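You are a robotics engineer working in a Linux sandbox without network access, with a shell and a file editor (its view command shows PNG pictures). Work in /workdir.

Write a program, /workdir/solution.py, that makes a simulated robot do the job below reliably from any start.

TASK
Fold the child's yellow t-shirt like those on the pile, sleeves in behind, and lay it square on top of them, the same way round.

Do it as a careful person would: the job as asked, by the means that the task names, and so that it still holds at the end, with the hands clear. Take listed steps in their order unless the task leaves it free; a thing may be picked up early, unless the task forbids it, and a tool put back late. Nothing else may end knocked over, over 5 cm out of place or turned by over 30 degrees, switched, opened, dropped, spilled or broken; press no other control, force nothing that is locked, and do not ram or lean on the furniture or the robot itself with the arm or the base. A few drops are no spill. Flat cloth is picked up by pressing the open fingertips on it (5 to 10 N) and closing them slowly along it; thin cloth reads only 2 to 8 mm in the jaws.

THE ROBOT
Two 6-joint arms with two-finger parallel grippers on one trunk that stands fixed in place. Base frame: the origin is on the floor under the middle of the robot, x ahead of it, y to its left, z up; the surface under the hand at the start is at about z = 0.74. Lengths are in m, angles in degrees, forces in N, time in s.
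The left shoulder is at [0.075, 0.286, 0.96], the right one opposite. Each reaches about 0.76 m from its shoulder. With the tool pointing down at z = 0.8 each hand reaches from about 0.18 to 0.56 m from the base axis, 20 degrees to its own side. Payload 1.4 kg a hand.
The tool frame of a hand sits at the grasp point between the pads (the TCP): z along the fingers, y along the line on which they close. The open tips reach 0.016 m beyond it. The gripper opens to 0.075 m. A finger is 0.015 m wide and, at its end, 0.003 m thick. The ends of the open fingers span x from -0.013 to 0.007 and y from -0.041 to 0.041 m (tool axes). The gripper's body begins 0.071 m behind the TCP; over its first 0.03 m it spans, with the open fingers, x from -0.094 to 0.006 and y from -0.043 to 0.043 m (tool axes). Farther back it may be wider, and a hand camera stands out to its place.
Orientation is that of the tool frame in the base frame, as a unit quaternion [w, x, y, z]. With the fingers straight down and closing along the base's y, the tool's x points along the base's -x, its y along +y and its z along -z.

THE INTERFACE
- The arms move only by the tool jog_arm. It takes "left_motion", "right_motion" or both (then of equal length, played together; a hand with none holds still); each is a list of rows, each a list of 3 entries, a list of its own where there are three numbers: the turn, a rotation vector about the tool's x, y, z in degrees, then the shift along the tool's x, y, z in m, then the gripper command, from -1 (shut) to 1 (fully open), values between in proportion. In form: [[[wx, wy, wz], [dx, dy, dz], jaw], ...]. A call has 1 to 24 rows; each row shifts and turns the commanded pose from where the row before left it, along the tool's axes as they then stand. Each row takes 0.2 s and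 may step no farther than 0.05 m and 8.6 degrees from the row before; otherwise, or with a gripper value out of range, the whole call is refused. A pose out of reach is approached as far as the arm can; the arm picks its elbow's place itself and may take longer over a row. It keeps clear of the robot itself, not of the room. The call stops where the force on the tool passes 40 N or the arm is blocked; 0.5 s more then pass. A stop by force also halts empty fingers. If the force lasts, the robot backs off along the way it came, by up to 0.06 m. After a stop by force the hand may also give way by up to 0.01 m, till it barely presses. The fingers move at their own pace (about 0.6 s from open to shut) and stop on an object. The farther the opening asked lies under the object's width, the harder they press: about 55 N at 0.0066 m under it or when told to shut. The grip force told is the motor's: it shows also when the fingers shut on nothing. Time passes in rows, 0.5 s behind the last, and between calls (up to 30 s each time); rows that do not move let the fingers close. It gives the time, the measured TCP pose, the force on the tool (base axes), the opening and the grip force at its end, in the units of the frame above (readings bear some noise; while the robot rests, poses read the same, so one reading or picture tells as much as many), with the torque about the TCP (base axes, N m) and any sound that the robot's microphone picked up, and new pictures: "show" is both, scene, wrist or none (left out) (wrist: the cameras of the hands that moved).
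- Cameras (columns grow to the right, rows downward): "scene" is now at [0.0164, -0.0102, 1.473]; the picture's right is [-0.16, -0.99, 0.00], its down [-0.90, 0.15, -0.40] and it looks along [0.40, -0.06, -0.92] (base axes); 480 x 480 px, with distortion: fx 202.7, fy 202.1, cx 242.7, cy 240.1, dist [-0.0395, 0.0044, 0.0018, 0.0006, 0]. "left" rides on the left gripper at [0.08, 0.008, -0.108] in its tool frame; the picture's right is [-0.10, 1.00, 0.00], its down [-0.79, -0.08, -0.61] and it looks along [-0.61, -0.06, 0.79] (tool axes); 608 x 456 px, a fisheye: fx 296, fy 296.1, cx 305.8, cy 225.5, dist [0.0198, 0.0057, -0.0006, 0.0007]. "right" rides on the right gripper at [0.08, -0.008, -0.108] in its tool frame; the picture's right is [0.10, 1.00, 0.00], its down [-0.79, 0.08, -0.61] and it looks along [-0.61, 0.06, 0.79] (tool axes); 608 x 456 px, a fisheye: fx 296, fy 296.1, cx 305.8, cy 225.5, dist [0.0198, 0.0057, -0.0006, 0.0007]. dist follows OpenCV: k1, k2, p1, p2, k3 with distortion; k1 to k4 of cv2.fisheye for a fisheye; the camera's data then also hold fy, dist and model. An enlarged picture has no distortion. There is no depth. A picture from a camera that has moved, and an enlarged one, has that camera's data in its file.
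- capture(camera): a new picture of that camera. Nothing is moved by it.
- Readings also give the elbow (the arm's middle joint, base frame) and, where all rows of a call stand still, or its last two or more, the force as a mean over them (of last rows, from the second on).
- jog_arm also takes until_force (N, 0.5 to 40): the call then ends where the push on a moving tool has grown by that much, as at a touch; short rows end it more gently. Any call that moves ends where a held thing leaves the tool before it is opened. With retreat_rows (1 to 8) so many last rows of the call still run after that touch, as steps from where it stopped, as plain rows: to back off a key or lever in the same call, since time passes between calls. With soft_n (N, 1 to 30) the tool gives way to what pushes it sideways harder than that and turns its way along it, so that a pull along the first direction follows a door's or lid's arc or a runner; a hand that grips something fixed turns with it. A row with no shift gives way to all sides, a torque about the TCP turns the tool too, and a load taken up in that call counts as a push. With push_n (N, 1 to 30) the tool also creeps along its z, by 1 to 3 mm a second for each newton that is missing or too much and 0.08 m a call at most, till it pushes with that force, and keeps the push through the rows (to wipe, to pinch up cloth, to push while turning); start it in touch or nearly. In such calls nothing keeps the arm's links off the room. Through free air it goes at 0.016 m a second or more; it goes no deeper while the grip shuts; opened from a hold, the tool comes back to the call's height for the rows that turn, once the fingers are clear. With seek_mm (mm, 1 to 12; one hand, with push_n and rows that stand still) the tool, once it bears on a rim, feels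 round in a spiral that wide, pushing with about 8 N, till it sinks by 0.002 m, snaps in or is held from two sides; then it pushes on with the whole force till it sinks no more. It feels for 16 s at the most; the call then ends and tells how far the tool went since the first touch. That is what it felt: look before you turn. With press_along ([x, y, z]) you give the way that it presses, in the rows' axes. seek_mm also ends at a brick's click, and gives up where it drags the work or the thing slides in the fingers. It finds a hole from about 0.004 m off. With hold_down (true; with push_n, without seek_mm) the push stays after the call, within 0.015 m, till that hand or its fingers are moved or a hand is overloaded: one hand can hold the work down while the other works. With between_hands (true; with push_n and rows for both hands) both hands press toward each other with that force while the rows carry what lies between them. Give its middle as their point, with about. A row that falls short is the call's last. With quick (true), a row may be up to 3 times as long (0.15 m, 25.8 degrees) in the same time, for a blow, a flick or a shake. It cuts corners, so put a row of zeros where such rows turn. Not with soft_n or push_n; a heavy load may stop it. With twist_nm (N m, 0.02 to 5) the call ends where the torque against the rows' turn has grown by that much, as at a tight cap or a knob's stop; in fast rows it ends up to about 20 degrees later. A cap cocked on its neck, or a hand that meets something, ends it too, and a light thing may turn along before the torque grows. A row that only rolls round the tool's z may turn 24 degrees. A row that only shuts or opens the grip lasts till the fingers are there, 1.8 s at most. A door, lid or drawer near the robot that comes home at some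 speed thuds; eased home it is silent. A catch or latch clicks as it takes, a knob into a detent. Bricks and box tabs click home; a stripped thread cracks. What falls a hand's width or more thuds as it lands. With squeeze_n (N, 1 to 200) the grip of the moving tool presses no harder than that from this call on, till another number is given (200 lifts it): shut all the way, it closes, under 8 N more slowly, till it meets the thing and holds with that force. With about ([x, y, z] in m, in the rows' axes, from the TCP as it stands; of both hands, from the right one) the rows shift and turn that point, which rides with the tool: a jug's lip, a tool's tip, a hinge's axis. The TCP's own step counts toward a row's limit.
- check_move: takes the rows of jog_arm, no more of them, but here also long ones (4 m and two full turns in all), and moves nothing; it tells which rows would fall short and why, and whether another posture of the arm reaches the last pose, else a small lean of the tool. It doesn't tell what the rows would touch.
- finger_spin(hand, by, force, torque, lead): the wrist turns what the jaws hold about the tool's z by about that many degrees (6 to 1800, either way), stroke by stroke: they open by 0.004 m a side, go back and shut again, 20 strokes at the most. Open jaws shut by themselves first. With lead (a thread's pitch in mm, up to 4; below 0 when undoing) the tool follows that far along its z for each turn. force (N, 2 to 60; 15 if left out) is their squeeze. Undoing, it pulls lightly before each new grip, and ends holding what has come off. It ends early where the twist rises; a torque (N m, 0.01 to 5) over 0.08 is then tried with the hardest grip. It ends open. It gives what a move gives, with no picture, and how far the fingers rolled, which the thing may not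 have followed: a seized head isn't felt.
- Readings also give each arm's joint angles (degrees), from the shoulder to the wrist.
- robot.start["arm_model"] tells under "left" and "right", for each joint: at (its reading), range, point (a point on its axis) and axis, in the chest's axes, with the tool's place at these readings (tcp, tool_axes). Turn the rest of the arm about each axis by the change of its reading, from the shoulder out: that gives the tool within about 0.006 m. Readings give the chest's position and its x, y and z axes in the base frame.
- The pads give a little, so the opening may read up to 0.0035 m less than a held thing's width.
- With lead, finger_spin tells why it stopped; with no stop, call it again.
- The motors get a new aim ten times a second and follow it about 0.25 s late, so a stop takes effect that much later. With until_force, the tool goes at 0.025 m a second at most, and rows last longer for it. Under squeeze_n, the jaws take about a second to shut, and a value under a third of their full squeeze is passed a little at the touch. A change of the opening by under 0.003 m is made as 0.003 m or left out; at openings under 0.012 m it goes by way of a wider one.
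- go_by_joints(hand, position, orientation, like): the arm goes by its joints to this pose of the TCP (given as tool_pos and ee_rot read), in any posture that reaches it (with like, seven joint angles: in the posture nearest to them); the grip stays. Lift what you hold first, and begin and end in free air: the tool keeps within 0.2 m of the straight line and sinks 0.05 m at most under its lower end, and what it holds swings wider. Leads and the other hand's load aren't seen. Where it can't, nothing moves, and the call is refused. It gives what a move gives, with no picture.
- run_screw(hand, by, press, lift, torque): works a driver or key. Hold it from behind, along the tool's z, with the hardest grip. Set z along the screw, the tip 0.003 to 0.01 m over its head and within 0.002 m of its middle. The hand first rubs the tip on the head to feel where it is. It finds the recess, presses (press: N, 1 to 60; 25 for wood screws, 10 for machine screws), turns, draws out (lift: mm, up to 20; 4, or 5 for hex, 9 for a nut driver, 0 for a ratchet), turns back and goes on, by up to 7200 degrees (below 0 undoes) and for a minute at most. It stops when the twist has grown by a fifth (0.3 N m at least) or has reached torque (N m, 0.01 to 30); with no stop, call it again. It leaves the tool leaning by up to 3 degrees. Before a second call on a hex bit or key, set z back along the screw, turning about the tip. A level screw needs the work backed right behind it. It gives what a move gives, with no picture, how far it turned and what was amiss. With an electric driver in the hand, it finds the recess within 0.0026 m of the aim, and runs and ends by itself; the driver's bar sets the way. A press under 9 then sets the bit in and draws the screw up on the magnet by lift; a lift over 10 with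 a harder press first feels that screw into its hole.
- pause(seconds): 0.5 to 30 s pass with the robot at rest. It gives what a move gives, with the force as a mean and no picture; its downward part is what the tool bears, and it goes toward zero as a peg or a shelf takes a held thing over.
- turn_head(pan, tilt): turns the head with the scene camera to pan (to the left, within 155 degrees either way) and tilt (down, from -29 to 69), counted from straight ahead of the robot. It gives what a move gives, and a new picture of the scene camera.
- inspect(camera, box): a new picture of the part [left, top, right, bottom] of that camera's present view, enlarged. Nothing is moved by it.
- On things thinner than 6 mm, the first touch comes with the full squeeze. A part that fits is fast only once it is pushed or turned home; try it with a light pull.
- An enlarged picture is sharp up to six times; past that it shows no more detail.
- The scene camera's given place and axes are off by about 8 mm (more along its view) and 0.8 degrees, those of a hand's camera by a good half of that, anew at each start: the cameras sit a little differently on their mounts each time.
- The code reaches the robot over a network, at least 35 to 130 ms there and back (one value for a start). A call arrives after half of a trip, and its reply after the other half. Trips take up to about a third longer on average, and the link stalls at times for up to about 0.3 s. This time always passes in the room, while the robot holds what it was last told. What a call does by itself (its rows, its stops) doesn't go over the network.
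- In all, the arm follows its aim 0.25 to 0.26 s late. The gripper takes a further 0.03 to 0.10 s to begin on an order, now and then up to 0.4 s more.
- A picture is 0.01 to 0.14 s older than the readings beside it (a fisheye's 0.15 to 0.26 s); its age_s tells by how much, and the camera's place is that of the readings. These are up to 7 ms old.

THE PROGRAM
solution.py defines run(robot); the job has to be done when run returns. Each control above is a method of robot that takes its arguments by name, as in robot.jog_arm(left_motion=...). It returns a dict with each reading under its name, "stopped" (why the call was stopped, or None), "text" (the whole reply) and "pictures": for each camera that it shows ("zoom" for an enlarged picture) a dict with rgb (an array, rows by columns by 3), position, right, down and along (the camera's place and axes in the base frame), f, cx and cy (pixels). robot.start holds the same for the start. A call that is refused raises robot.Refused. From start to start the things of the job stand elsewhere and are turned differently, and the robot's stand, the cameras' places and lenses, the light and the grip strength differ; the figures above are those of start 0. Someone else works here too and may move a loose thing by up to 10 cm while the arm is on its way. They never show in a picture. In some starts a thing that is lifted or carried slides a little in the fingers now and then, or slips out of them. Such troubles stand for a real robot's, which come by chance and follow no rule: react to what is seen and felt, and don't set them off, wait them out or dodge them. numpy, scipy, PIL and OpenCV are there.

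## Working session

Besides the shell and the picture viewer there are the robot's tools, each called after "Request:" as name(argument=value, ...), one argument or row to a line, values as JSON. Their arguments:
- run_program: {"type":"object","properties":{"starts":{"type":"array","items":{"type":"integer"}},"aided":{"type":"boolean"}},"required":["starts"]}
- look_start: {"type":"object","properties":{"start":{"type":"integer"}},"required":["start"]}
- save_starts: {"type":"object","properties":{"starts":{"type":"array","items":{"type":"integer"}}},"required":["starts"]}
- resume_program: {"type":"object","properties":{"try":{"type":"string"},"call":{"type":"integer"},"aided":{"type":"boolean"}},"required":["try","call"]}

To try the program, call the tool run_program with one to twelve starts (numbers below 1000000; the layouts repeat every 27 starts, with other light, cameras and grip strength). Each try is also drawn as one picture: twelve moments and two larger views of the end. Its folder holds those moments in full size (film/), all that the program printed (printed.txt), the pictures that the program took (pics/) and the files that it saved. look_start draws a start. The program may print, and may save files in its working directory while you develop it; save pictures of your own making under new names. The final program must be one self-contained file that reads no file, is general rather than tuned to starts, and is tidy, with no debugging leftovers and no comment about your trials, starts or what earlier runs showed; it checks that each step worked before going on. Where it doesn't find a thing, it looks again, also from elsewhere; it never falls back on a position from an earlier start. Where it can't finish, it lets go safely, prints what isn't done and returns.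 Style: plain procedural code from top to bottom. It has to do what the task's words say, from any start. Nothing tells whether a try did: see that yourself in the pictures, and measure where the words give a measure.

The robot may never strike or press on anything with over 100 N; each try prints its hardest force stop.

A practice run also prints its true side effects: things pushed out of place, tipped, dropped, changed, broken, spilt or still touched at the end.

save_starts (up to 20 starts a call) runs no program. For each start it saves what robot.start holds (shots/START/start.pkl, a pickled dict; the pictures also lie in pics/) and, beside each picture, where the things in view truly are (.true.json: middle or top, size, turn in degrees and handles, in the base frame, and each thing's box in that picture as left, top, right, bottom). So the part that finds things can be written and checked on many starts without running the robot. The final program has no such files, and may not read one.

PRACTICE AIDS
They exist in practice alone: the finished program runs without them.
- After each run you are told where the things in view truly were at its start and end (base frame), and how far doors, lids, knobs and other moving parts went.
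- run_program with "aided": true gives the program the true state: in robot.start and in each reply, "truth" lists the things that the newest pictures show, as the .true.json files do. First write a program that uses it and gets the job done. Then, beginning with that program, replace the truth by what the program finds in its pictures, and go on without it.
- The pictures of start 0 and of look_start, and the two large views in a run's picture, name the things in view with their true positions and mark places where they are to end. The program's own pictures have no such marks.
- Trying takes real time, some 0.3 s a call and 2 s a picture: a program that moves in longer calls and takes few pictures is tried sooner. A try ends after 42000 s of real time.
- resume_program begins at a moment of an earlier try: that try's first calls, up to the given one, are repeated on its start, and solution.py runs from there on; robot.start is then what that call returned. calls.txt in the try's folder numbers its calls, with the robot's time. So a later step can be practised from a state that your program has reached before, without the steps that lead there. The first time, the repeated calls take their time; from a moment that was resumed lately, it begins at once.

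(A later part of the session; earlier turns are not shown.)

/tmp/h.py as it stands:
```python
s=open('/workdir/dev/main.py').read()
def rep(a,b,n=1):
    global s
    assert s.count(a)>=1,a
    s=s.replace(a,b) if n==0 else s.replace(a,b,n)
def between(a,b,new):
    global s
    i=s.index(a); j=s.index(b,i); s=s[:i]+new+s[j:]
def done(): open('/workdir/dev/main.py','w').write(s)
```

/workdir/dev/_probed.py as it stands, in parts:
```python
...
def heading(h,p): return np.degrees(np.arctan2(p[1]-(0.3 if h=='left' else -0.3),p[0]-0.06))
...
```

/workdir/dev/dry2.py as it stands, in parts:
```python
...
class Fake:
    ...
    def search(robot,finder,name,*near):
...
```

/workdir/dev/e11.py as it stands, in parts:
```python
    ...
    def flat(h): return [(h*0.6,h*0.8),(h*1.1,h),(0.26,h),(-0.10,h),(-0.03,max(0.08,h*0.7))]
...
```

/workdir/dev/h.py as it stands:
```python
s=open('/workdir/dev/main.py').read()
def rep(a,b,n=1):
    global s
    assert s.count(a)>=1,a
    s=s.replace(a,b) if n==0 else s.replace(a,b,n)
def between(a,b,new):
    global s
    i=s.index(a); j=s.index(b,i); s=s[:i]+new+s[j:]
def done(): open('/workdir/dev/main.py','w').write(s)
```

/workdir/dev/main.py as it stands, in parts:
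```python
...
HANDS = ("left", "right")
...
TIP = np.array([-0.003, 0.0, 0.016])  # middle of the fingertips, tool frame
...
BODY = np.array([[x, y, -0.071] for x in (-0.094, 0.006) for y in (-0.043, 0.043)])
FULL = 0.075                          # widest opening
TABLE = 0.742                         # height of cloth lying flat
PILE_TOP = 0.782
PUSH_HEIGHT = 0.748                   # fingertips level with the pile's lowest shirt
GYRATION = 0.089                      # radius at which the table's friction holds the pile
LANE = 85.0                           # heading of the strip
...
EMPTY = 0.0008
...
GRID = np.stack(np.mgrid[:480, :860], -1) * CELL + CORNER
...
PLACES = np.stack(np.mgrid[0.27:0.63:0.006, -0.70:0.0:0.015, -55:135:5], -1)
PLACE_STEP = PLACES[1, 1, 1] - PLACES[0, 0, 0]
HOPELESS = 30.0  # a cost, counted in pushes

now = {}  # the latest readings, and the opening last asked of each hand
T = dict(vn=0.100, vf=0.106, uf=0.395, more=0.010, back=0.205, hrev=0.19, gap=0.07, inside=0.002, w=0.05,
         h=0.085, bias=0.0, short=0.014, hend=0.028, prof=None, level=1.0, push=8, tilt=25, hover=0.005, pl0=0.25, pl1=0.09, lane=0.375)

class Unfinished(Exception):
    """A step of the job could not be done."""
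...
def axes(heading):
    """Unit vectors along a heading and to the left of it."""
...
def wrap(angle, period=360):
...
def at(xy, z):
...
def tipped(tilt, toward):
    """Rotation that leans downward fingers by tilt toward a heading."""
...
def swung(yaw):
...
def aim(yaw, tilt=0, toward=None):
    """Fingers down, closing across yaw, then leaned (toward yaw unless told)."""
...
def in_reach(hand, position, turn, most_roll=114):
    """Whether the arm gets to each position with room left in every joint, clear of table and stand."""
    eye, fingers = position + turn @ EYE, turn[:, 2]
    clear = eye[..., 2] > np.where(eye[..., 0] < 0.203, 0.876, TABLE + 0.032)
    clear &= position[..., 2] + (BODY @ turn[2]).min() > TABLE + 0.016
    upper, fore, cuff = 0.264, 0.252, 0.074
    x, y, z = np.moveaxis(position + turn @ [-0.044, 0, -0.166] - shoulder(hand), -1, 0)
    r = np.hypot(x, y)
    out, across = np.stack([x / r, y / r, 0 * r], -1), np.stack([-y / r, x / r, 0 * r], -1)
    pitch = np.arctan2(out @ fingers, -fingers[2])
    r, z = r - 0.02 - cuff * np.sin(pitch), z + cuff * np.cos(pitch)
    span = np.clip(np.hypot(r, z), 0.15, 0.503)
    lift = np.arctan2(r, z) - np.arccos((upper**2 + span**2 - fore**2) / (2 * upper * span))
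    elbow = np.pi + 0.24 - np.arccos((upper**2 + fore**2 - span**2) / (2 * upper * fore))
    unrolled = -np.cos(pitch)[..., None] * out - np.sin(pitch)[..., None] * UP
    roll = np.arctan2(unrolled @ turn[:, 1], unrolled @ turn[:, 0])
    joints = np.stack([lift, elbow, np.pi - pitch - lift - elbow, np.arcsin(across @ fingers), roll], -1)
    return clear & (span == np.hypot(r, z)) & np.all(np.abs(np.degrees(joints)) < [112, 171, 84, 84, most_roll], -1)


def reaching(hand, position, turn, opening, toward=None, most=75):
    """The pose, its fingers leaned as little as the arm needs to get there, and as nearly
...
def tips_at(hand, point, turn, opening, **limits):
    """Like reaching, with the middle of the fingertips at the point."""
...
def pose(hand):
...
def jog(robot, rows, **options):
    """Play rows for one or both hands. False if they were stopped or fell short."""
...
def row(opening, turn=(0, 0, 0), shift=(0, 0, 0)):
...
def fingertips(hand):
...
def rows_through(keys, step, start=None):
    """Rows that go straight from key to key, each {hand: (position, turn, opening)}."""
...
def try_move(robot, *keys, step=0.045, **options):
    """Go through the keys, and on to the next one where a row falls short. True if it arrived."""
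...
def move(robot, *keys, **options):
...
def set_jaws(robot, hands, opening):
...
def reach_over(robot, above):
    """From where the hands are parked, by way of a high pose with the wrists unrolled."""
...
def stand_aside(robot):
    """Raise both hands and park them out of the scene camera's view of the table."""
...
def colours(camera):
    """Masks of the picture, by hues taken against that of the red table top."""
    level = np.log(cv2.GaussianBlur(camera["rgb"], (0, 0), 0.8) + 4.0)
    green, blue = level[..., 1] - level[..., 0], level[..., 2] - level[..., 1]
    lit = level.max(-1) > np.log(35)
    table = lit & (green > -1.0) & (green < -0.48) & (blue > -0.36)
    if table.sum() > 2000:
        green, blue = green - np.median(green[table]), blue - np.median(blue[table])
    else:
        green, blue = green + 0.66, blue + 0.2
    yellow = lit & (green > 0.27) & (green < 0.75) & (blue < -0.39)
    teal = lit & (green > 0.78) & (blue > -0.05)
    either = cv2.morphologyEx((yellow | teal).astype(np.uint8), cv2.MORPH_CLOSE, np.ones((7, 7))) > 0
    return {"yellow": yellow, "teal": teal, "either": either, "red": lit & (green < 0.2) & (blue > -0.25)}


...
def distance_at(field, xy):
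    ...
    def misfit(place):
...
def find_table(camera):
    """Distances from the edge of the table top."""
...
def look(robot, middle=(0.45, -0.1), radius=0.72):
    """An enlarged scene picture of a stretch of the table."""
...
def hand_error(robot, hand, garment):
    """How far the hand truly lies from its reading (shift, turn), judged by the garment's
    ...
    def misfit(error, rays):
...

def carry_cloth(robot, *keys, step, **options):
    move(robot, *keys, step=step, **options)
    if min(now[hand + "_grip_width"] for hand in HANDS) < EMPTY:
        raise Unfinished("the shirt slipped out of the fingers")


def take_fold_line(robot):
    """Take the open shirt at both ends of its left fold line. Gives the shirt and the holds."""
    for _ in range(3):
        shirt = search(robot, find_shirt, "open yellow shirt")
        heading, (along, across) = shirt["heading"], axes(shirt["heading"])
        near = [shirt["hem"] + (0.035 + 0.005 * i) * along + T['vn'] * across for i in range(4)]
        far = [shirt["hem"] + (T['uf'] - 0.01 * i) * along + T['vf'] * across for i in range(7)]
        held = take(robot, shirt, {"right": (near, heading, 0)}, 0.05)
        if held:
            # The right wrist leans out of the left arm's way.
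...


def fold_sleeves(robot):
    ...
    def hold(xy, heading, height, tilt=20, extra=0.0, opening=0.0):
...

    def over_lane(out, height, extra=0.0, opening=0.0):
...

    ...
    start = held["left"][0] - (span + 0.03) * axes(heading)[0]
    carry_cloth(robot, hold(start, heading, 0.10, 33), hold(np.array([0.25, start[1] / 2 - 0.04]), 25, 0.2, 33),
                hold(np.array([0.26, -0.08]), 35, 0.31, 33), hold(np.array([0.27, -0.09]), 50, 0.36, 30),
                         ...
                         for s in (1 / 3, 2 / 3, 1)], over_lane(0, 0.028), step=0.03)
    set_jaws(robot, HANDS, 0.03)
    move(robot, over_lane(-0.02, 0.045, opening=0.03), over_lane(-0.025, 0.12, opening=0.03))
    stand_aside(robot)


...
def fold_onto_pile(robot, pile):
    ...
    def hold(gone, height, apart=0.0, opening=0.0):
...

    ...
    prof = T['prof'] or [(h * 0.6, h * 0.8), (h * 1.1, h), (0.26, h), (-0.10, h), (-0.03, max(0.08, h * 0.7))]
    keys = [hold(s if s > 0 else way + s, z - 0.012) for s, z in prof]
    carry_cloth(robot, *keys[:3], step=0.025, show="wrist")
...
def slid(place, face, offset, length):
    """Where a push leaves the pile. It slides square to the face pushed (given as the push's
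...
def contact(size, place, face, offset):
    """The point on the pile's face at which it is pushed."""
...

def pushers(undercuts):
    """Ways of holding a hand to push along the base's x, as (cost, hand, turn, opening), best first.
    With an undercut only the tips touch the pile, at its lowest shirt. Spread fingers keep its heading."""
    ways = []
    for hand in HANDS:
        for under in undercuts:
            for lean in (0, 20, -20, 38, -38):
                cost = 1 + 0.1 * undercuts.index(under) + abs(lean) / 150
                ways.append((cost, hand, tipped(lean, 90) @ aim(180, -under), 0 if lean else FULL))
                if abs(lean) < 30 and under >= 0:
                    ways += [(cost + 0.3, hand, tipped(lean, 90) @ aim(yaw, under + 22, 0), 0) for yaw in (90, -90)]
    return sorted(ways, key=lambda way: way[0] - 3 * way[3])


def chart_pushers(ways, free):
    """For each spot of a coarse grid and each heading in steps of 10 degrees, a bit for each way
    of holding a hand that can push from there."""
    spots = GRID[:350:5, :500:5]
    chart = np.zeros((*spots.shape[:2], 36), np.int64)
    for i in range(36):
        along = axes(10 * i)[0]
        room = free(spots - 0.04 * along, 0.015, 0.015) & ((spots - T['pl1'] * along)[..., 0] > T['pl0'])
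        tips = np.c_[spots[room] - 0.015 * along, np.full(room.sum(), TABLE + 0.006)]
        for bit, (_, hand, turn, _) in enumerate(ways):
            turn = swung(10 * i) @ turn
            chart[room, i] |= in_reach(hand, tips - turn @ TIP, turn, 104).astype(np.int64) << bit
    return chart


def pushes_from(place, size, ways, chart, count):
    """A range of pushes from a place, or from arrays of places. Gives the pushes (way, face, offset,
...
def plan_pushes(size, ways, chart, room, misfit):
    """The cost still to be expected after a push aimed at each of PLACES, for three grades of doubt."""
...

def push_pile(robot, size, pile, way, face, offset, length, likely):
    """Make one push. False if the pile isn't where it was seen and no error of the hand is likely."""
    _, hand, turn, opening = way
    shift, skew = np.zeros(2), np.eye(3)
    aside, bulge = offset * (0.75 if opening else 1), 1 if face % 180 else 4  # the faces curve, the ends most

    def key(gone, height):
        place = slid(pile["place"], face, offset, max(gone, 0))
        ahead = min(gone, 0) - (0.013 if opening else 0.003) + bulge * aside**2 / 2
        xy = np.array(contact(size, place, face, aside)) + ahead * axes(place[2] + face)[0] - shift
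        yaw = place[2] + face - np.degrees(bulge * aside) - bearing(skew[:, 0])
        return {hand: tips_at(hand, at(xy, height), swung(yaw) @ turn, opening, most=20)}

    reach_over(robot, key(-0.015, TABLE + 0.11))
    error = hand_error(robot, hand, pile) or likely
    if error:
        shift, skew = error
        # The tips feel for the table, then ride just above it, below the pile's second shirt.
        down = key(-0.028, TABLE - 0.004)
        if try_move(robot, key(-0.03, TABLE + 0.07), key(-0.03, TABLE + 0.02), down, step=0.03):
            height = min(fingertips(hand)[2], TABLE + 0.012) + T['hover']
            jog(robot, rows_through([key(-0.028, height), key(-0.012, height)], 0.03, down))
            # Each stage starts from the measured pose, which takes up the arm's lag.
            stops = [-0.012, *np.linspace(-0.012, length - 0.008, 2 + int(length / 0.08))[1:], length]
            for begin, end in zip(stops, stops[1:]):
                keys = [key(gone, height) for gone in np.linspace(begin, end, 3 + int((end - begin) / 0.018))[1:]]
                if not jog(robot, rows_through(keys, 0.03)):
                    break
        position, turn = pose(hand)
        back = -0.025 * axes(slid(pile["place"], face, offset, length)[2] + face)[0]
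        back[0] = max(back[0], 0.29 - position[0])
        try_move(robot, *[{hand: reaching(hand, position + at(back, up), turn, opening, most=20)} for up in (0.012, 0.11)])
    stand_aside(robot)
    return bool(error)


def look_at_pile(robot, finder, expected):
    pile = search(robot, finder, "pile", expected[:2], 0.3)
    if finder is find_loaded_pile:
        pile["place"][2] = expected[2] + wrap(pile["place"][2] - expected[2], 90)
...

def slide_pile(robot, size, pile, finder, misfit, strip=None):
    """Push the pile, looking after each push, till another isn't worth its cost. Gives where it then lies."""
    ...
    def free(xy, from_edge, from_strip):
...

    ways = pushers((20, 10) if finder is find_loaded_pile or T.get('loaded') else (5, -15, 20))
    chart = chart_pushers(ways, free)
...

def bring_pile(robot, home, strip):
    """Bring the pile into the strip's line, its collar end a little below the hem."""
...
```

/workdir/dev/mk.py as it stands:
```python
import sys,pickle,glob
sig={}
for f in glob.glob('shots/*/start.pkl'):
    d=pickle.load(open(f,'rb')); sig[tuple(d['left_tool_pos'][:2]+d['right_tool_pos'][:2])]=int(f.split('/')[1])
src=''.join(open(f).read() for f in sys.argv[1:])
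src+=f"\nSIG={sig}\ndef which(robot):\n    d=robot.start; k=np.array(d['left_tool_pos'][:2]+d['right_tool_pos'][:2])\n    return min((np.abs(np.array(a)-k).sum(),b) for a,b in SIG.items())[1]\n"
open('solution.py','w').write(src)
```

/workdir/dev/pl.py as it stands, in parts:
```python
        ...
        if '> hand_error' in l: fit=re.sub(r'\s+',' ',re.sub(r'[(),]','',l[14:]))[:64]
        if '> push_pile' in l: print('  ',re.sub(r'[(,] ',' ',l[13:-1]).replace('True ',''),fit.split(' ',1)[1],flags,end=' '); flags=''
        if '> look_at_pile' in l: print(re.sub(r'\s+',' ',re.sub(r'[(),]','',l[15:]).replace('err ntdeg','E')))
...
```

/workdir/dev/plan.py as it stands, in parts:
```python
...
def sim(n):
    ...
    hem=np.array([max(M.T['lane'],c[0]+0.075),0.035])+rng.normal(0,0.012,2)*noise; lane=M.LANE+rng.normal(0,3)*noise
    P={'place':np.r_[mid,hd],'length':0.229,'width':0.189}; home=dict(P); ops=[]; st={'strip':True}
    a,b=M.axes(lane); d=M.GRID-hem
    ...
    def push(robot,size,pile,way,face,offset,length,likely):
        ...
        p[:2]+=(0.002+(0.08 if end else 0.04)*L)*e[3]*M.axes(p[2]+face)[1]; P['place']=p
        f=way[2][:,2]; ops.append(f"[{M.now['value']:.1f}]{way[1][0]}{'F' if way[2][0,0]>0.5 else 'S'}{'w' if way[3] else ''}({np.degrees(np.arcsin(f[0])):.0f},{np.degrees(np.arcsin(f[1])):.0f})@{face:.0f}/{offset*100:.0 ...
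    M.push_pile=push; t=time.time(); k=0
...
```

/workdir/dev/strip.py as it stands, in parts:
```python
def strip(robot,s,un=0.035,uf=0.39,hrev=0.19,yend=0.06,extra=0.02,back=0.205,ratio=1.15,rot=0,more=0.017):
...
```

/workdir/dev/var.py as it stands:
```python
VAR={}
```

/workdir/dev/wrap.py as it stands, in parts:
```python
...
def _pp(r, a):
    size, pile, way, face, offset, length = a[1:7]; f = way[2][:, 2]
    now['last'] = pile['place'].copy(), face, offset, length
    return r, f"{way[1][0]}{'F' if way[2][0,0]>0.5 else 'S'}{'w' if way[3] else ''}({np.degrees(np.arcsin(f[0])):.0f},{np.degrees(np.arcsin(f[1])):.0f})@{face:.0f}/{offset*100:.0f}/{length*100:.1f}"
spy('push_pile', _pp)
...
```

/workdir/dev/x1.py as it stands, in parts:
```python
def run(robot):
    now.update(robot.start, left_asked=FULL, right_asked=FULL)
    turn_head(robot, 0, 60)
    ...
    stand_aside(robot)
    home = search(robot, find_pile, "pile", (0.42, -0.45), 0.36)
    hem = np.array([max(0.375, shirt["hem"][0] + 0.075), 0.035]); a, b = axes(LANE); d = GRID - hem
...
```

View /workdir/runs/029_start21/pics/003_zoom.png

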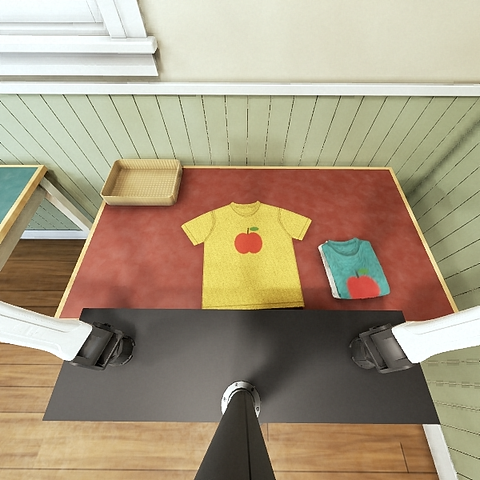

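```bash
cd /workdir && cp dev/main.py dev/main_029.py && python3 - <<'E'
exec(open('/workdir/dev/h.py').read())
rep("teal = lit & (green > 0.78)","teal = lit & (green > 0.9)")
rep('PUSH_HEIGHT = 0.748                   # fingertips level with the pile\'s lowest shirt\n','STAND = 0.2                           # a low hand keeps ahead of this x, clear of the robot\'s stand\n')
rep("np.where(eye[..., 0] < 0.203,","np.where(eye[..., 0] < STAND,")
between("def pushers(undercuts)","def pushes_from",'''def pushers(undercuts):
    """Ways of holding a hand to push along the base's x, as (cost, hand, turn, opening), best first.
    With an undercut only the tips touch the pile, at its lowest shirt. Spread fingers keep its heading."""
    ways = []
    for hand in HANDS:
        for under, extra in undercuts:
            for lean in (0, 20, -20, 38, -38):
                ways.append((1 + extra + abs(lean) / 150, hand, tipped(lean, 90) @ aim(180, -under), 0 if lean else FULL))
    return sorted(ways, key=lambda way: way[0] - 3 * way[3])


def chart_pushers(ways, free):
    """For each spot of a coarse grid and each heading in steps of 10 degrees, a bit for each way
    of holding a hand that can push from there."""
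    spots = GRID[:350:5, :500:5]
    chart = np.zeros((*spots.shape[:2], 36), np.int64)
    for i in range(36):
        along = axes(10 * i)[0]
        room = free(spots - 0.04 * along, 0.015, 0.015)
        tips = np.c_[spots[room] - 0.015 * along, np.full(room.sum(), TABLE + 0.006)]
        for bit, (_, hand, turn, _) in enumerate(ways):
            turn = swung(10 * i) @ turn
            position = tips - turn @ TIP
            clear = position[:, 0] + (BODY @ turn[0]).min() - 0.025 * max(along[0], 0) > STAND
            chart[room, i] |= (clear & in_reach(hand, position, turn, 104)).astype(np.int64) << bit
    return chart


''')
rep("pushers((20, 10) if finder is find_loaded_pile or T.get('loaded') else (5, -15, 20))","pushers(T['ul'] if finder is find_loaded_pile or T.get('loaded') else T['uu'])")
rep("pl0=0.25, pl1=0.09, ","ul=[(6, 0), (18, 0.5)], uu=[(4, 0), (-15, 0.15), (18, 0.5)], ")
done()
E
python3 dev/plan.py 1 | tail -32
```

```text
0 [ 0.41 -0.52 10.  ] 5 5 7s 
1 [ 0.37 -0.4  -3.  ] 4 3 7s 
2 [ 0.43 -0.46 29.  ] 3 4 8s 
3 [ 0.35 -0.46  3.  ] 6 4 7s 
4 [  0.42  -0.44 -15.  ] 2 3 7s 
5 [ 0.44 -0.39 25.  ] 2 5 7s 
6 [  0.36  -0.46 -11.  ] 4 3 7s 
7 [ 0.39 -0.47  2.  ] 7 3 8s 
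8 [ 0.35 -0.42 11.  ] 9 3 7s 
9 [ 0.39 -0.41 -4.  ] 5 3 7s 
10 [  0.55  -0.33 -21.  ] 3 4 6s 
11 [ 0.41 -0.58 20.  ] 4 7 7s 
12 [  0.32  -0.52 -14.  ] 4 4 7s 
13 [  0.42  -0.44 -11.  ] 5 5 7s 
14 [ 0.43 -0.3   3.  ] 3 4 6s 
15 [ 0.38 -0.51 -7.  ] 5 5 7s 
16 [ 0.44 -0.54 -4.  ] 5 4 7s 
17 [ 0.53 -0.51  8.  ] 4 7 7s 
18 [  0.53  -0.52 -20.  ] 3 7 7s 
19 [ 0.54 -0.35 25.  ] 3 5 6s 
20 [ 0.37 -0.46 -5.  ] 3 3 7s 
21 [ 0.33 -0.38  7.  ] 6 3 7s 
22 [  0.36  -0.42 -23.  ] 7 4 7s 
23 [ 0.37 -0.26 10.  ] 3 3 6s 
24 [  0.41  -0.44 -24.  ] 5 4 7s 
25 [  0.38  -0.39 -23.  ] 2 5 6s 
26 [  0.47  -0.47 -25.  ] 6 5 6s 
[4.37  4.259] [9 7]
462 MB
```

```bash
cd /workdir && grep -A2 "carry_cloth<fold_sleeves" runs/025_start23/log.txt | cut -c1-150; grep "> hand_error" runs/025_start23/log.txt | head -2;  for s in 0 1 3 4 5 6 8 9 10 11 12 14 17 18 19 20 21 24 26; do [ -f runs/025_start$s/log.txt ] && echo "$s: $(grep -A2 'carry_cloth<fold_sleeves' runs/025_start$s/log.txt | grep -o 'F=\[[^]]*\]' | tr '\n' ' ' | tr -d ' ' )"; done; cat dev/pk.py dev/tv.py
```

```text
#15 jog_arm carry_cloth<fold_sleeves t=33.6 real=1048
     l p=[0.344 0.4   1.113] e=[  3. -12.  -2.] F=[1.3, -3.9, 0.8] w=3.4
     r p=[0.293 0.07  1.12 ] e=[ 6. 15.  8.] F=[0.1, 2.6, -1.9] w=2.6
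#16 jog_arm carry_cloth<fold_sleeves t=34.4 real=1108
     l p=[0.325 0.426 1.116] e=[ 2. -2.  1.] F=[1.2, -3.6, 1.5] w=3.4
     r p=[0.288 0.095 1.121] e=[-1.  1. -1.] F=[-0.7, 1.8, -2.2] w=2.6
#17 jog_arm carry_cloth<fold_sleeves t=36.8 real=1265
     l p=[0.521 0.416 0.947] e=[-9. -6.  5.] F=[-4.5, -10.0, -1.5] w=3.4
     r p=[0.488 0.063 0.937] e=[1. 3. 5.] F=[-2.3, 7.6, -0.9] w=2.6
#18 jog_arm carry_cloth<fold_sleeves t=39.4 real=1449
     l p=[0.315 0.439 0.761] e=[-1. -2. -9.] F=[2.0, -15.1, 4.3] w=3.4
     r p=[0.287 0.087 0.768] e=[ 4.  9. -2.] F=[2.3, 14.0, 6.6] w=2.6
   > hand_error ('right', 'ok', (array([ -4., -26.,  -6.]), array([-9.3,  3.2, -0.2]), array([0.67, 0.53])))
   > hand_error ('left', 'ok', (array([13., -4., -0.]), array([-0.2, -0.4, -0.6]), array([1.  , 0.43])))
0: F=[0.7,1.0,-0.4]F=[-1.0,-0.9,-1.6]F=[0.5,0.1,0.2]F=[-0.7,-1.6,-3.1]F=[-2.7,-0.4,-1.3]F=[-2.5,-2.4,-1.4]F=[0.8,0.7,-1.3]F=[1.9,2.3,-0.2]
3: F=[0.0,-0.7,1.6]F=[-0.6,-0.2,-1.9]F=[1.0,-0.1,1.2]F=[-1.3,-1.0,-1.7]F=[-3.8,-0.5,-1.1]F=[-1.3,-1.7,-0.6]F=[0.5,-0.5,-0.8]F=[1.9,4.4,4.7]
5: F=[1.2,-0.2,-0.1]F=[-2.7,-0.4,-3.6]F=[0.1,0.1,1.3]F=[-0.6,0.0,-1.1]F=[-4.5,-1.9,-2.2]F=[0.5,1.2,0.1]F=[1.8,-1.3,-0.5]F=[1.3,2.4,4.3]
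9: F=[1.2,-0.4,1.1]F=[-0.7,-0.5,-2.2]F=[1.2,-0.6,1.1]F=[-1.4,-0.7,-3.4]F=[-2.9,-2.4,-1.1]F=[1.6,3.2,0.1]F=[0.6,-2.2,-0.5]F=[1.5,3.3,0.6]
10: F=[-2.5,-0.7,-1.6]F=[1.2,2.3,-0.5]F=[-0.7,-3.0,-0.7]F=[-0.7,-0.7,-2.7]F=[-4.1,-3.1,-1.3]F=[-1.8,0.8,-0.8]F=[0.5,-5.6,3.0]F=[2.9,4.4,11.1]
11: F=[1.0,-0.8,-0.4]F=[1.2,0.5,-1.7]F=[2.2,0.0,1.0]F=[0.2,-0.8,-0.3]F=[1.1,0.4,1.6]F=[1.6,0.4,0.2]F=[-3.1,0.4,-1.0]F=[-2.0,-2.8,-0.2]F=[0.7,-0.6,-1.4]F=[2.6,0.3,5.3]
14: F=[1.8,-1.6,0.8]F=[-0.7,0.1,-2.3]F=[0.3,-1.9,0.7]F=[-0.5,0.4,-2.6]F=[-2.5,-1.7,-0.8]F=[-3.3,-0.6,-0.8]F=[1.8,-2.5,0.3]F=[2.1,3.5,5.0]
17: F=[2.0,-1.5,0.8]F=[0.1,1.4,-1.8]F=[1.7,0.1,0.5]F=[-1.2,-2.1,-1.5]F=[-3.4,-0.4,-1.6]F=[-3.3,-4.1,-1.4]F=[1.8,-0.8,0.4]F=[0.9,2.7,-0.2]
18: F=[1.8,-0.7,1.0]F=[0.2,-0.5,-0.4]F=[0.8,-0.1,1.9]F=[-1.4,-2.5,-2.8]F=[-2.9,-0.1,-2.2]F=[-2.9,-2.5,-0.7]F=[1.7,-0.7,-0.3]F=[2.2,2.5,1.3]
19: F=[0.7,-1.0,0.8]F=[-0.4,-0.9,-2.2]F=[0.0,-1.1,-1.7]F=[-0.4,-0.2,-3.2]F=[-2.9,-0.6,-1.1]F=[-2.6,-1.8,-1.4]F=[0.5,-2.0,-0.8]F=[0.9,3.1,4.1]
24: F=[1.0,-0.5,0.2]F=[-1.2,-0.5,-2.8]F=[0.3,-2.0,-0.9]F=[-1.0,0.7,-2.9]F=[-1.8,-2.1,-1.4]F=[-2.1,-0.7,-0.8]F=[2.0,-3.4,3.5]F=[2.6,4.5,1.5]
import sys,re; sys.path.insert(0,'/workdir/dev')
from tv import *
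def zooms(d):
    L=[l for l in open(d+'/log.txt').read().split('\n') if l.startswith('#')]
    Z=sorted(glob.glob(d+'/pics/*zoom.png')); out=[]; k=0; seen=[]
    for l in L:
        if ' inspect ' in l:
            if k<len(Z): out.append((Z[k],l,list(seen)))
            k+=1; seen=[]
        else: seen.append(l)
    return out
if __name__=='__main__':
    n=int(sys.argv[1]); fs=[]
    for d in runs(n):
        z=zooms(d)
        for i,(f,l,seen) in enumerate(z):
            if any('carry_cloth<fold_onto_pile' in s for s in seen): fs.append(f)
    print(fs)
    tvs(fs,4,0.2,0.56,-0.32,0.16,0.001,0.79)
import sys,glob; sys.path.insert(0,'/workdir/dev')
from geo import *
def tvs(files,cols=5,x0=0.1,x1=0.8,y0=-0.35,y1=0.35,res=0.002,z=0.748,out='/tmp/a.png'):
    ims=[]
    for f in files:
        im=topview(loadpic(f),z,x0,x1,y0,y1,res)
        for x in np.arange(0,1,0.1):
            for y in np.arange(-0.8,0.8,0.1): cv2.circle(im,(int(round((y1-y)/res)),int(round((x1-x)/res))),1,(255,255,255),-1)
        cv2.putText(im,f.split('/')[-3][4:]+' '+f.split('/')[-1][:3],(3,14),0,0.5,(0,255,255),1); ims.append(im)
    rows=[np.hstack(ims[i:i+cols]) for i in range(0,len(ims),cols)]; W=rows[0].shape[1]
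    save(out,np.vstack([np.pad(r,((0,0),(0,W-r.shape[1]),(0,0))) for r in rows]))
def runs(n): return sorted(glob.glob(f'/workdir/runs/{n:03d}_*'),key=lambda d:int(d.split('start')[1].split('_')[0]))
def last(n,kind='zoom',i=-1): return [sorted(glob.glob(f'{d}/pics/*{kind}.png'))[i] for d in runs(n) if glob.glob(f'{d}/pics/*{kind}.png')]
```

```bash
cd /workdir && python3 - <<'E'
exec(open('/workdir/dev/h.py').read())
between("def carry_cloth","def take_fold_line",'''def carry_cloth(robot, *keys, step, **options):
    """Move the cloth with both hands. Gives how much nearer together they should keep, if it pulls hard."""
    move(robot, *keys, step=step, **options)
    if min(now[hand + "_grip_width"] for hand in HANDS) < EMPTY:
        raise Unfinished("the shirt slipped out of the fingers")
    between = pose("left")[0] - pose("right")[0]
    span, asked = np.linalg.norm(between), np.linalg.norm(keys[-1]["left"][0] - keys[-1]["right"][0])
    pull = np.subtract(now["right_force"], now["left_force"]) @ between / span / 2
    return max(asked - span + 0.002 * pull, 0) if pull > 2.5 else 0


''')
between("    carry_cloth(robot, hold(start, heading, 0.10, 33)","    set_jaws(robot, HANDS, 0.03)",'''    span -= carry_cloth(robot, hold(start, heading, 0.10, 33), hold(np.array([0.25, start[1] / 2 - 0.04]), 25, 0.2, 33),
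                        hold(np.array([0.26, -0.08]), 35, 0.31, 33), hold(np.array([0.27, -0.09]), 50, 0.36, 30),
                        hold(np.array([0.30, -0.04]), 70, top, 25), over_lane(0, top, extra / 2), step=0.035)
    # Going out lays down the lower sleeve; coming back covers it and turns the other one under.
    span -= carry_cloth(robot, *[over_lane(out * s, top + (turning - top) * s, extra) for s in (1 / 3, 2 / 3, 1)], step=0.033)
    carry_cloth(robot, *[over_lane(out + (0.02 - out) * s, turning + (0.035 - turning) * s, extra * (1 - s))
                         for s in (1 / 3, 2 / 3, 1)], over_lane(0, 0.028), step=0.03)
''')
between("    keys = [hold(s if s > 0 else way + s","    set_jaws(robot, HANDS, 0.03)\n    move(robot, hold(way",'''    prof = [(s if s > 0 else way + s, z - 0.012) for s, z in prof]
    half -= carry_cloth(robot, *[hold(*p) for p in prof[:3]], step=0.025, show="wrist") / 2
    carry_cloth(robot, *[hold(*p) for p in prof[3:]], hold(way, down), step=0.025, show="wrist")
''')
between("def push_pile","def look_at_pile",'''def push_pile(robot, size, pile, way, face, offset, length, likely):
    """Make one push. Tells whether it was "made" or "hindered", or that the pile stayed "unseen":
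    it isn't where the scene camera saw it, and no error of the hand is likely."""
    _, hand, turn, opening = way
    shift, skew = np.zeros(2), np.eye(3)
    aside, bulge = offset * (0.75 if opening else 1), 1 if face % 180 else 4  # the faces curve, the ends most

    def key(gone, height):
        place = slid(pile["place"], face, offset, max(gone, 0))
        ahead = min(gone, 0) - (0.009 if opening else 0.003) + bulge * aside**2 / 2
        xy = np.array(contact(size, place, face, aside)) + ahead * axes(place[2] + face)[0] - shift
        facing = skew.T @ swung(place[2] + face - np.degrees(bulge * aside)) @ turn
        return {hand: tips_at(hand, at(xy, height), facing, opening, most=20)}

    reach_over(robot, key(-0.015, TABLE + 0.11))
    error = hand_error(robot, hand, pile) or likely
    if not error:
        return "unseen"
    shift, skew = error
    made = try_move(robot, key(-0.03, TABLE + 0.07), key(-0.03, TABLE + 0.018), step=0.03)
    if made:
        # The tips feel for the table, then ride just above it, below the pile's second shirt.
        jog(robot, {hand: [row(opening)] * 9}, push_n=T['touch'], press_along=(-pose(hand)[1][2]).tolist())
        height = min(fingertips(hand)[2], TABLE + 0.022) + T['hover']
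        # Each stage starts from the measured pose, which takes up the arm's lag.
        stops = [-0.03, -0.012, *np.linspace(-0.012, length - 0.008, 2 + int(length / 0.07))[1:], length]
        for begin, end in zip(stops, stops[1:]):
            keys = [key(gone, height) for gone in np.linspace(begin, end, 3 + int((end - begin) / 0.018))[1:]]
            made = made and jog(robot, rows_through(keys, 0.03))
            if now[hand + "_force"][2] > 4:
                height = fingertips(hand)[2] + T['hover']
    position, turn = pose(hand)
    back = -0.025 * axes(slid(pile["place"], face, offset, length)[2] + face)[0]
    back[0] = max(back[0], 0.29 - position[0])
    try_move(robot, *[{hand: reaching(hand, position + at(back, up), turn, opening, most=20)} for up in (0.012, 0.11)])
    return "made" if made else "hindered"


''')
between("def slide_pile","def bring_pile",'''def slide_pile(robot, home, pile, finder, misfit, strip=None):
    """Push the pile, looking after each push, till another isn't worth its cost. Gives where it then lies."""
    table = find_table(look(robot))

    def free(xy, from_edge, from_strip):
        return (distance_at(table, xy) < -from_edge) & (not strip or distance_at(strip["edges"], xy) > from_strip)

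    ways = pushers(T['ul'] if finder is find_loaded_pile or T.get('loaded') else T['uu'])
    chart = chart_pushers(ways, free)
    room = np.dstack([free(PLACES[:, :, 0, :2], 0.05, 0.15)] * PLACES.shape[2])
    expected, likely = plan_pushes(home, ways, chart, room, misfit), None
    for _ in range(20):
        pushes, cost, outcomes = pushes_from(pile["place"], home, ways, chart, 15)
        cost = cost + map_coordinates(expected, outcomes, order=1)
        now['value'] = cost.min()
        if misfit(pile["place"]) < min(cost.min(), 8) or cost.min() >= HOPELESS:
            break
        way, face, offset, length = (a.flat[cost.argmin()] for a in pushes)
        result = push_pile(robot, home, pile, ways[way], face, offset, max(length + now["slack"], 0.003), likely)
        stand_aside(robot)
        aimed = np.array(slid(pile["place"], face, offset, length * (result != "unseen")))
        pile = look_at_pile(robot, finder, aimed)
        lacking = (aimed - pile["place"])[:2] @ axes(aimed[2] + face)[0]
        likely = (np.zeros(2), np.eye(3)) if result == "unseen" else None
        home["touched"] = home["touched"] or result != "unseen"
        if not home["touched"]:  # where someone else has put it is where it belongs
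            home.update(pile)
        elif result == "made" and abs(lacking) < 0.025:
            now["slack"] = np.clip(now["slack"] + 0.4 * lacking, -0.008, 0.015)
        elif result != "unseen" and lacking > length / 2:
            # That hand can't push from here: plan anew without it.
            near = np.linalg.norm(SPOTS - contact(home, pile["place"], face, offset), axis=-1) < 0.04
            alike = np.abs(wrap(10 * np.arange(36) - pile["place"][2] - face)) < 25
            chart[near[..., None] & alike] &= sum(1 << bit for bit, other in enumerate(ways) if other[1] != ways[way][1])
            expected = plan_pushes(home, ways, chart, room, misfit)
    if misfit(pile["place"]) > 20:
        raise Unfinished("the pile doesn't come to its place")
    return pile


''')
rep('''    spots = GRID[:350:5, :500:5]
    chart = np.zeros((*spots.shape[:2], 36), np.int64)''','''    chart = np.zeros((*SPOTS.shape[:2], 36), np.int64)''')
rep("free(spots - 0.04","free(SPOTS - 0.04"); rep("np.c_[spots[room]","np.c_[SPOTS[room]")
rep("For each spot of a coarse grid and","For each of SPOTS and")
rep("PLACE_STEP = PLACES[1, 1, 1] - PLACES[0, 0, 0]\n","PLACE_STEP = PLACES[1, 1, 1] - PLACES[0, 0, 0]\nSPOTS = GRID[:350:5, :500:5]  # where the fingers may touch it\n")
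rep("hover=0.005","hover=0.004, touch=2")
rep("left_asked=FULL, right_asked=FULL)","left_asked=FULL, right_asked=FULL, slack=0.0)")
rep('home = search(robot, find_pile, "pile", (0.42, -0.45), 0.36)','home = search(robot, find_pile, "pile", (0.42, -0.45), 0.36) | {"touched": False}')
done()
import re
for f,reps in {'x1.py':[('right_asked=FULL)','right_asked=FULL, slack=0.0)'),('(0.42, -0.45), 0.36)','(0.42, -0.45), 0.36) | {"touched": False}')],
 'plan.py':[('return True','return "made"'),('home=dict(P);','home=dict(P,touched=False); M.now["slack"]=0; M.stand_aside=lambda r:0;')],
 'dry2.py':[('return True','return "made"')],
 'wrap.py':[("now['last'] = pile['place'].copy(), face, offset, length","length -= now['slack']; now['last'] = pile['place'].copy(), face, offset, length"),("{length*100:.1f}\"","{length*100:.1f}{now['slack']*1000:+.0f}\"")],
 'pl.py':[(".replace('True ','')",".replace('made ','')")]}.items():
    t=open('/workdir/dev/'+f).read()
    for a,b in reps: assert a in t,(f,a); t=t.replace(a,b)
    open('/workdir/dev/'+f,'w').write(t)
E
python3 dev/plan.py 1.5 0 10 12 18 | tail; python3 dev/dry2.py -e 0 10 12 18 21 23 11 19
```

```text
0 [ 0.41 -0.52 10.  ] 14 5 7s 
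10 [  0.55  -0.33 -21.  ] 4 6 7s 
12 [  0.32  -0.52 -14.  ] 6 4 7s 
18 [  0.53  -0.52 -20.  ] 18 7 6s 
[10.5  5.5] [18  7]
468 MB
0 [ 0.41 -0.52] 10 t 207 bad 0  7
10 [ 0.55 -0.33] -21 t 240 bad 0  9
12 [ 0.32 -0.52] -14 t 202 bad 0  7
18 [ 0.53 -0.52] -20 t 242 bad 7  9
      85 push_pile/pp right [ 0.312 -0.302  0.78 ] [-11.  11. 146.  22.  87. 121.] 0.209
      86 push_pile/pp right [ 0.312 -0.296  0.78 ] [-10.  11. 146.  22.  87. 123.] 0.207
      87 push_pile/pp right [ 0.299 -0.312  0.792] [-14.   6. 148.  25.  87. 120.] 0.201
21 [ 0.33 -0.38] 7 t 179 bad 0  6
23 [ 0.37 -0.26] 10 t 193 bad 0  7
11 [ 0.41 -0.58] 20 t 234 bad 0  9
19 [ 0.54 -0.35] 25 t 209 bad 3  7
      58 push_pile/pp right [ 0.315 -0.243  0.779] [ -4.  25. 129.  42.  78. 120.] 0.276
      59 push_pile/pp right [ 0.31  -0.249  0.785] [ -6.  19. 136.  35.  76. 118.] 0.249
```

```bash
cd /workdir && python3 dev/mk.py dev/main.py dev/var.py dev/wrap.py && python3 -c "import solution"
```

```text
(no output)
```

Request:
run_program(
  starts=[270,280,282,288,289,291,293,294,281,287,272,277],
)

```text
start 270: the program ran to its end; ended at 381 s after 199 calls; force stops 0; side effects: tee pile was pushed out of place; picture: runs/030_start270/film.png
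truly, at the start (base frame, m): yellow t-shirt middle [0.4, -0.06, 0.742], its own corners (two of the hem, then the upper outer ends) [[0.169, 0.107, 0.742], [0.168, -0.226, 0.742], [0.514, -0.313, 0.743], [0.515, 0.192, 0.743]], the middle of its top edge [0.603, -0.06, 0.742], 100% lying open; folded teal t-shirt middle [0.407, -0.523, 0.771], turned -80.0 degrees; folded white t-shirt middle [0.418, -0.511, 0.75], turned -83.0 degrees
truly, at the end (base frame, m): yellow t-shirt middle [0.376, -0.521, 0.79], its own corners (two of the hem, then the upper outer ends) [[0.483, -0.487, 0.79], [0.447, -0.612, 0.767], [0.436, -0.48, 0.791], [0.419, -0.543, 0.791]], the middle of its top edge [0.489, -0.521, 0.786], 29% lying open; folded teal t-shirt middle [0.387, -0.501, 0.771], turned -94.0 degrees; folded white t-shirt middle [0.392, -0.432, 0.75], turned -77.0 degrees

start 280: the program ran to its end; ended at 41 s after 18 calls; force stops 0; side effects: none; picture: runs/030_start280/film.png
truly, at the start (base frame, m): yellow t-shirt middle [0.556, 0.097, 0.742], its own corners (two of the hem, then the upper outer ends) [[0.318, 0.254, 0.742], [0.332, -0.078, 0.742], [0.681, -0.15, 0.743], [0.66, 0.354, 0.742]], the middle of its top edge [0.759, 0.106, 0.742], 100% lying open; folded teal t-shirt middle [0.554, -0.328, 0.771], turned -111.0 degrees; folded white t-shirt middle [0.563, -0.325, 0.75], turned -114.0 degrees
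truly, at the end (base frame, m): yellow t-shirt middle [0.556, 0.097, 0.742], its own corners (two of the hem, then the upper outer ends) [[0.318, 0.254, 0.742], [0.332, -0.078, 0.742], [0.681, -0.15, 0.743], [0.66, 0.354, 0.742]], the middle of its top edge [0.759, 0.106, 0.742], 100% lying open
FAIL the shirt isn't where it was seen

start 282: the program ran to its end; ended at 397 s after 225 calls; force stops 0; side effects: tee pile was pushed out of place; picture: runs/030_start282/film.png
truly, at the start (base frame, m): yellow t-shirt middle [0.419, -0.058, 0.742], its own corners (two of the hem, then the upper outer ends) [[0.202, 0.127, 0.742], [0.175, -0.204, 0.742], [0.513, -0.318, 0.743], [0.554, 0.185, 0.743]], the middle of its top edge [0.621, -0.074, 0.742], 100% lying open; folded teal t-shirt middle [0.321, -0.515, 0.771], turned -104.0 degrees; folded white t-shirt middle [0.331, -0.515, 0.75], turned -106.0 degrees
truly, at the end (base frame, m): yellow t-shirt middle [0.324, -0.515, 0.786], its own corners (two of the hem, then the upper outer ends) [[0.417, -0.461, 0.782], [0.384, -0.576, 0.766], [0.394, -0.507, 0.784], [0.357, -0.549, 0.79]], the middle of its top edge [0.42, -0.519, 0.743], 29% lying open; folded teal t-shirt middle [0.279, -0.495, 0.769], turned -97.0 degrees; folded white t-shirt middle [0.33, -0.396, 0.75], turned -91.0 degrees

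start 288: the program ran to its end; ended at 290 s after 151 calls; force stops 0; side effects: tee pile was pushed out of place; picture: runs/030_start288/film.png
truly, at the start (base frame, m): yellow t-shirt middle [0.512, -0.112, 0.742], its own corners (two of the hem, then the upper outer ends) [[0.287, 0.063, 0.742], [0.275, -0.27, 0.742], [0.617, -0.369, 0.743], [0.636, 0.136, 0.743]], the middle of its top edge [0.715, -0.12, 0.742], 100% lying open; folded teal t-shirt middle [0.532, -0.52, 0.771], turned -110.0 degrees
truly, at the end (base frame, m): yellow t-shirt middle [0.587, -0.538, 0.777], its own corners (two of the hem, then the upper outer ends) [[0.639, -0.476, 0.769], [0.651, -0.547, 0.77], [0.644, -0.5, 0.767], [0.604, -0.561, 0.775]], the middle of its top edge [0.702, -0.583, 0.742], 31% lying open; folded teal t-shirt middle [0.455, -0.489, 0.771], turned -113.0 degrees

start 289: the program ran to its end; ended at 346 s after 196 calls; force stops 0; side effects: tee pile was pushed out of place; picture: runs/030_start289/film.png
truly, at the start (base frame, m): yellow t-shirt middle [0.477, 0.081, 0.742], its own corners (two of the hem, then the upper outer ends) [[0.243, 0.244, 0.742], [0.248, -0.089, 0.742], [0.595, -0.17, 0.743], [0.588, 0.335, 0.743]], the middle of its top edge [0.68, 0.084, 0.742], 100% lying open; folded teal t-shirt middle [0.538, -0.354, 0.771], turned -66.0 degrees; folded white t-shirt middle [0.545, -0.348, 0.75], turned -68.0 degrees
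truly, at the end (base frame, m): yellow t-shirt middle [0.567, -0.333, 0.79], its own corners (two of the hem, then the upper outer ends) [[0.596, -0.229, 0.785], [0.677, -0.338, 0.78], [0.573, -0.285, 0.787], [0.613, -0.309, 0.791]], the middle of its top edge [0.653, -0.286, 0.763], 30% lying open

start 291: the program ran to its end; ended at 367 s after 205 calls; force stops 0; side effects: tee pile was pushed out of place; tee pile was pushed out of place; picture: runs/030_start291/film.png
truly, at the start (base frame, m): yellow t-shirt middle [0.421, -0.022, 0.742], its own corners (two of the hem, then the upper outer ends) [[0.18, 0.13, 0.742], [0.201, -0.202, 0.742], [0.551, -0.266, 0.743], [0.52, 0.237, 0.743]], the middle of its top edge [0.624, -0.009, 0.742], 100% lying open; folded teal t-shirt middle [0.333, -0.381, 0.771], turned -83.0 degrees; folded white t-shirt middle [0.345, -0.372, 0.75], turned -86.0 degrees
truly, at the end (base frame, m): yellow t-shirt middle [0.427, -0.389, 0.777], its own corners (two of the hem, then the upper outer ends) [[0.421, -0.236, 0.77], [0.445, -0.363, 0.769], [0.451, -0.361, 0.779], [0.469, -0.412, 0.765]], the middle of its top edge [0.479, -0.364, 0.745], 26% lying open; folded teal t-shirt middle [0.315, -0.393, 0.759], turned -92.0 degrees

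start 293: the program ran to its end; ended at 194 s after 101 calls; force stops 0; side effects: tee pile was pushed out of place; picture: runs/030_start293/film.png
truly, at the start (base frame, m): yellow t-shirt middle [0.484, 0.096, 0.742], its own corners (two of the hem, then the upper outer ends) [[0.258, 0.27, 0.742], [0.247, -0.062, 0.742], [0.59, -0.16, 0.743], [0.607, 0.344, 0.743]], the middle of its top edge [0.687, 0.089, 0.742], 100% lying open; folded teal t-shirt middle [0.366, -0.262, 0.771], turned -80.0 degrees; folded white t-shirt middle [0.377, -0.25, 0.75], turned -83.0 degrees
truly, at the end (base frame, m): yellow t-shirt middle [0.374, 0.2, 0.748], its own corners (two of the hem, then the upper outer ends) [[0.326, 0.011, 0.742], [0.449, -0.016, 0.741], [0.42, 0.28, 0.741], [0.4, 0.323, 0.748]], the middle of its top edge [0.36, 0.387, 0.742], 54% lying open
FAIL the strip isn't where it was seen

start 294: the program ran to its end; ended at 269 s after 143 calls; force stops 0; side effects: tee pile was pushed out of place; picture: runs/030_start294/film.png
truly, at the start (base frame, m): yellow t-shirt middle [0.409, -0.022, 0.742], its own corners (two of the hem, then the upper outer ends) [[0.174, 0.139, 0.742], [0.182, -0.193, 0.742], [0.53, -0.271, 0.743], [0.518, 0.233, 0.743]], the middle of its top edge [0.612, -0.017, 0.742], 100% lying open
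truly, at the end (base frame, m): yellow t-shirt middle [0.377, -0.44, 0.785], its own corners (two of the hem, then the upper outer ends) [[0.465, -0.409, 0.79], [0.405, -0.519, 0.79], [0.435, -0.459, 0.788], [0.393, -0.494, 0.793]], the middle of its top edge [0.49, -0.501, 0.783], 33% lying open; folded teal t-shirt middle [0.427, -0.451, 0.771], turned -120.0 degrees

start 281: the program ran to its end; ended at 504 s after 284 calls; force stops 0; side effects: tee pile was pushed out of place; tee pile was pushed out of place; picture: runs/030_start281/film.png
truly, at the start (base frame, m): yellow t-shirt middle [0.444, -0.122, 0.742], its own corners (two of the hem, then the upper outer ends) [[0.21, 0.041, 0.742], [0.215, -0.292, 0.742], [0.562, -0.373, 0.743], [0.555, 0.132, 0.743]], the middle of its top edge [0.647, -0.119, 0.742], 100% lying open; folded teal t-shirt middle [0.414, -0.578, 0.771], turned -70.0 degrees; folded white t-shirt middle [0.423, -0.569, 0.75], turned -72.0 degrees
truly, at the end (base frame, m): yellow t-shirt middle [0.421, -0.564, 0.791], its own corners (two of the hem, then the upper outer ends) [[0.461, -0.482, 0.791], [0.501, -0.534, 0.792], [0.452, -0.505, 0.788], [0.47, -0.582, 0.797]], the middle of its top edge [0.516, -0.541, 0.762], 29% lying open; folded teal t-shirt middle [0.391, -0.546, 0.771], turned -68.0 degrees; folded white t-shirt middle [0.4, -0.53, 0.75], turned -137.0 degrees

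start 287: the program ran to its end; ended at 445 s after 234 calls; force stops 0; side effects: tee pile was pushed out of place; picture: runs/030_start287/film.png
truly, at the start (base frame, m): yellow t-shirt middle [0.509, -0.107, 0.742], its own corners (two of the hem, then the upper outer ends) [[0.292, 0.078, 0.742], [0.265, -0.254, 0.742], [0.603, -0.367, 0.743], [0.644, 0.136, 0.743]], the middle of its top edge [0.711, -0.123, 0.742], 100% lying open; folded teal t-shirt middle [0.529, -0.51, 0.771], turned -82.0 degrees; folded white t-shirt middle [0.54, -0.5, 0.75], turned -84.0 degrees
truly, at the end (base frame, m): yellow t-shirt middle [0.568, -0.521, 0.79], its own corners (two of the hem, then the upper outer ends) [[0.614, -0.399, 0.747], [0.629, -0.577, 0.768], [0.626, -0.465, 0.786], [0.606, -0.546, 0.8]], the middle of its top edge [0.672, -0.563, 0.765], 29% lying open; folded teal t-shirt middle [0.502, -0.509, 0.772], turned -101.0 degrees

start 272: the program ran to its end; ended at 121 s after 65 calls; force stops 0; side effects: tee pile was pushed out of place; tee pile was pushed out of place; picture: runs/030_start272/film.png
truly, at the start (base frame, m): yellow t-shirt middle [0.499, -0.017, 0.742], its own corners (two of the hem, then the upper outer ends) [[0.278, 0.162, 0.742], [0.258, -0.17, 0.742], [0.599, -0.276, 0.743], [0.628, 0.228, 0.743]], the middle of its top edge [0.702, -0.029, 0.742], 100% lying open; folded teal t-shirt middle [0.431, -0.464, 0.771], turned -61.0 degrees; folded white t-shirt middle [0.438, -0.46, 0.75], turned -64.0 degrees
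truly, at the end (base frame, m): yellow t-shirt middle [0.386, 0.254, 0.747], its own corners (two of the hem, then the upper outer ends) [[0.319, 0.016, 0.742], [0.373, 0.055, 0.741], [0.354, 0.386, 0.741], [0.414, 0.347, 0.75]], the middle of its top edge [0.389, 0.448, 0.742], 54% lying open; folded white t-shirt middle [0.465, -0.356, 0.75], turned -67.0 degrees; folded teal t-shirt middle [0.397, -0.216, 0.764], turned -43.0 degrees
FAIL a move ended short (no way there)

start 277: the program ran to its end; ended at 505 s after 279 calls; force stops 0; side effects: tee pile was pushed out of place; tee pile was pushed out of place; picture: runs/030_start277/film.png
truly, at the start (base frame, m): yellow t-shirt middle [0.466, -0.05, 0.742], its own corners (two of the hem, then the upper outer ends) [[0.236, 0.118, 0.742], [0.233, -0.214, 0.742], [0.579, -0.303, 0.743], [0.583, 0.201, 0.743]], the middle of its top edge [0.669, -0.052, 0.742], 100% lying open; folded teal t-shirt middle [0.389, -0.471, 0.771], turned -88.0 degrees; folded white t-shirt middle [0.399, -0.467, 0.75], turned -91.0 degrees
truly, at the end (base frame, m): yellow t-shirt middle [0.381, -0.288, 0.768], its own corners (two of the hem, then the upper outer ends) [[0.4, -0.267, 0.751], [0.446, -0.24, 0.757], [0.39, -0.233, 0.741], [0.425, -0.287, 0.778]], the middle of its top edge [0.481, -0.243, 0.742], 25% lying open; folded teal t-shirt middle [0.197, -0.365, 0.758], turned -95.0 degrees; folded white t-shirt middle [0.401, -0.385, 0.75], turned -92.0 degrees
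FAIL the pile doesn't come to its place
```

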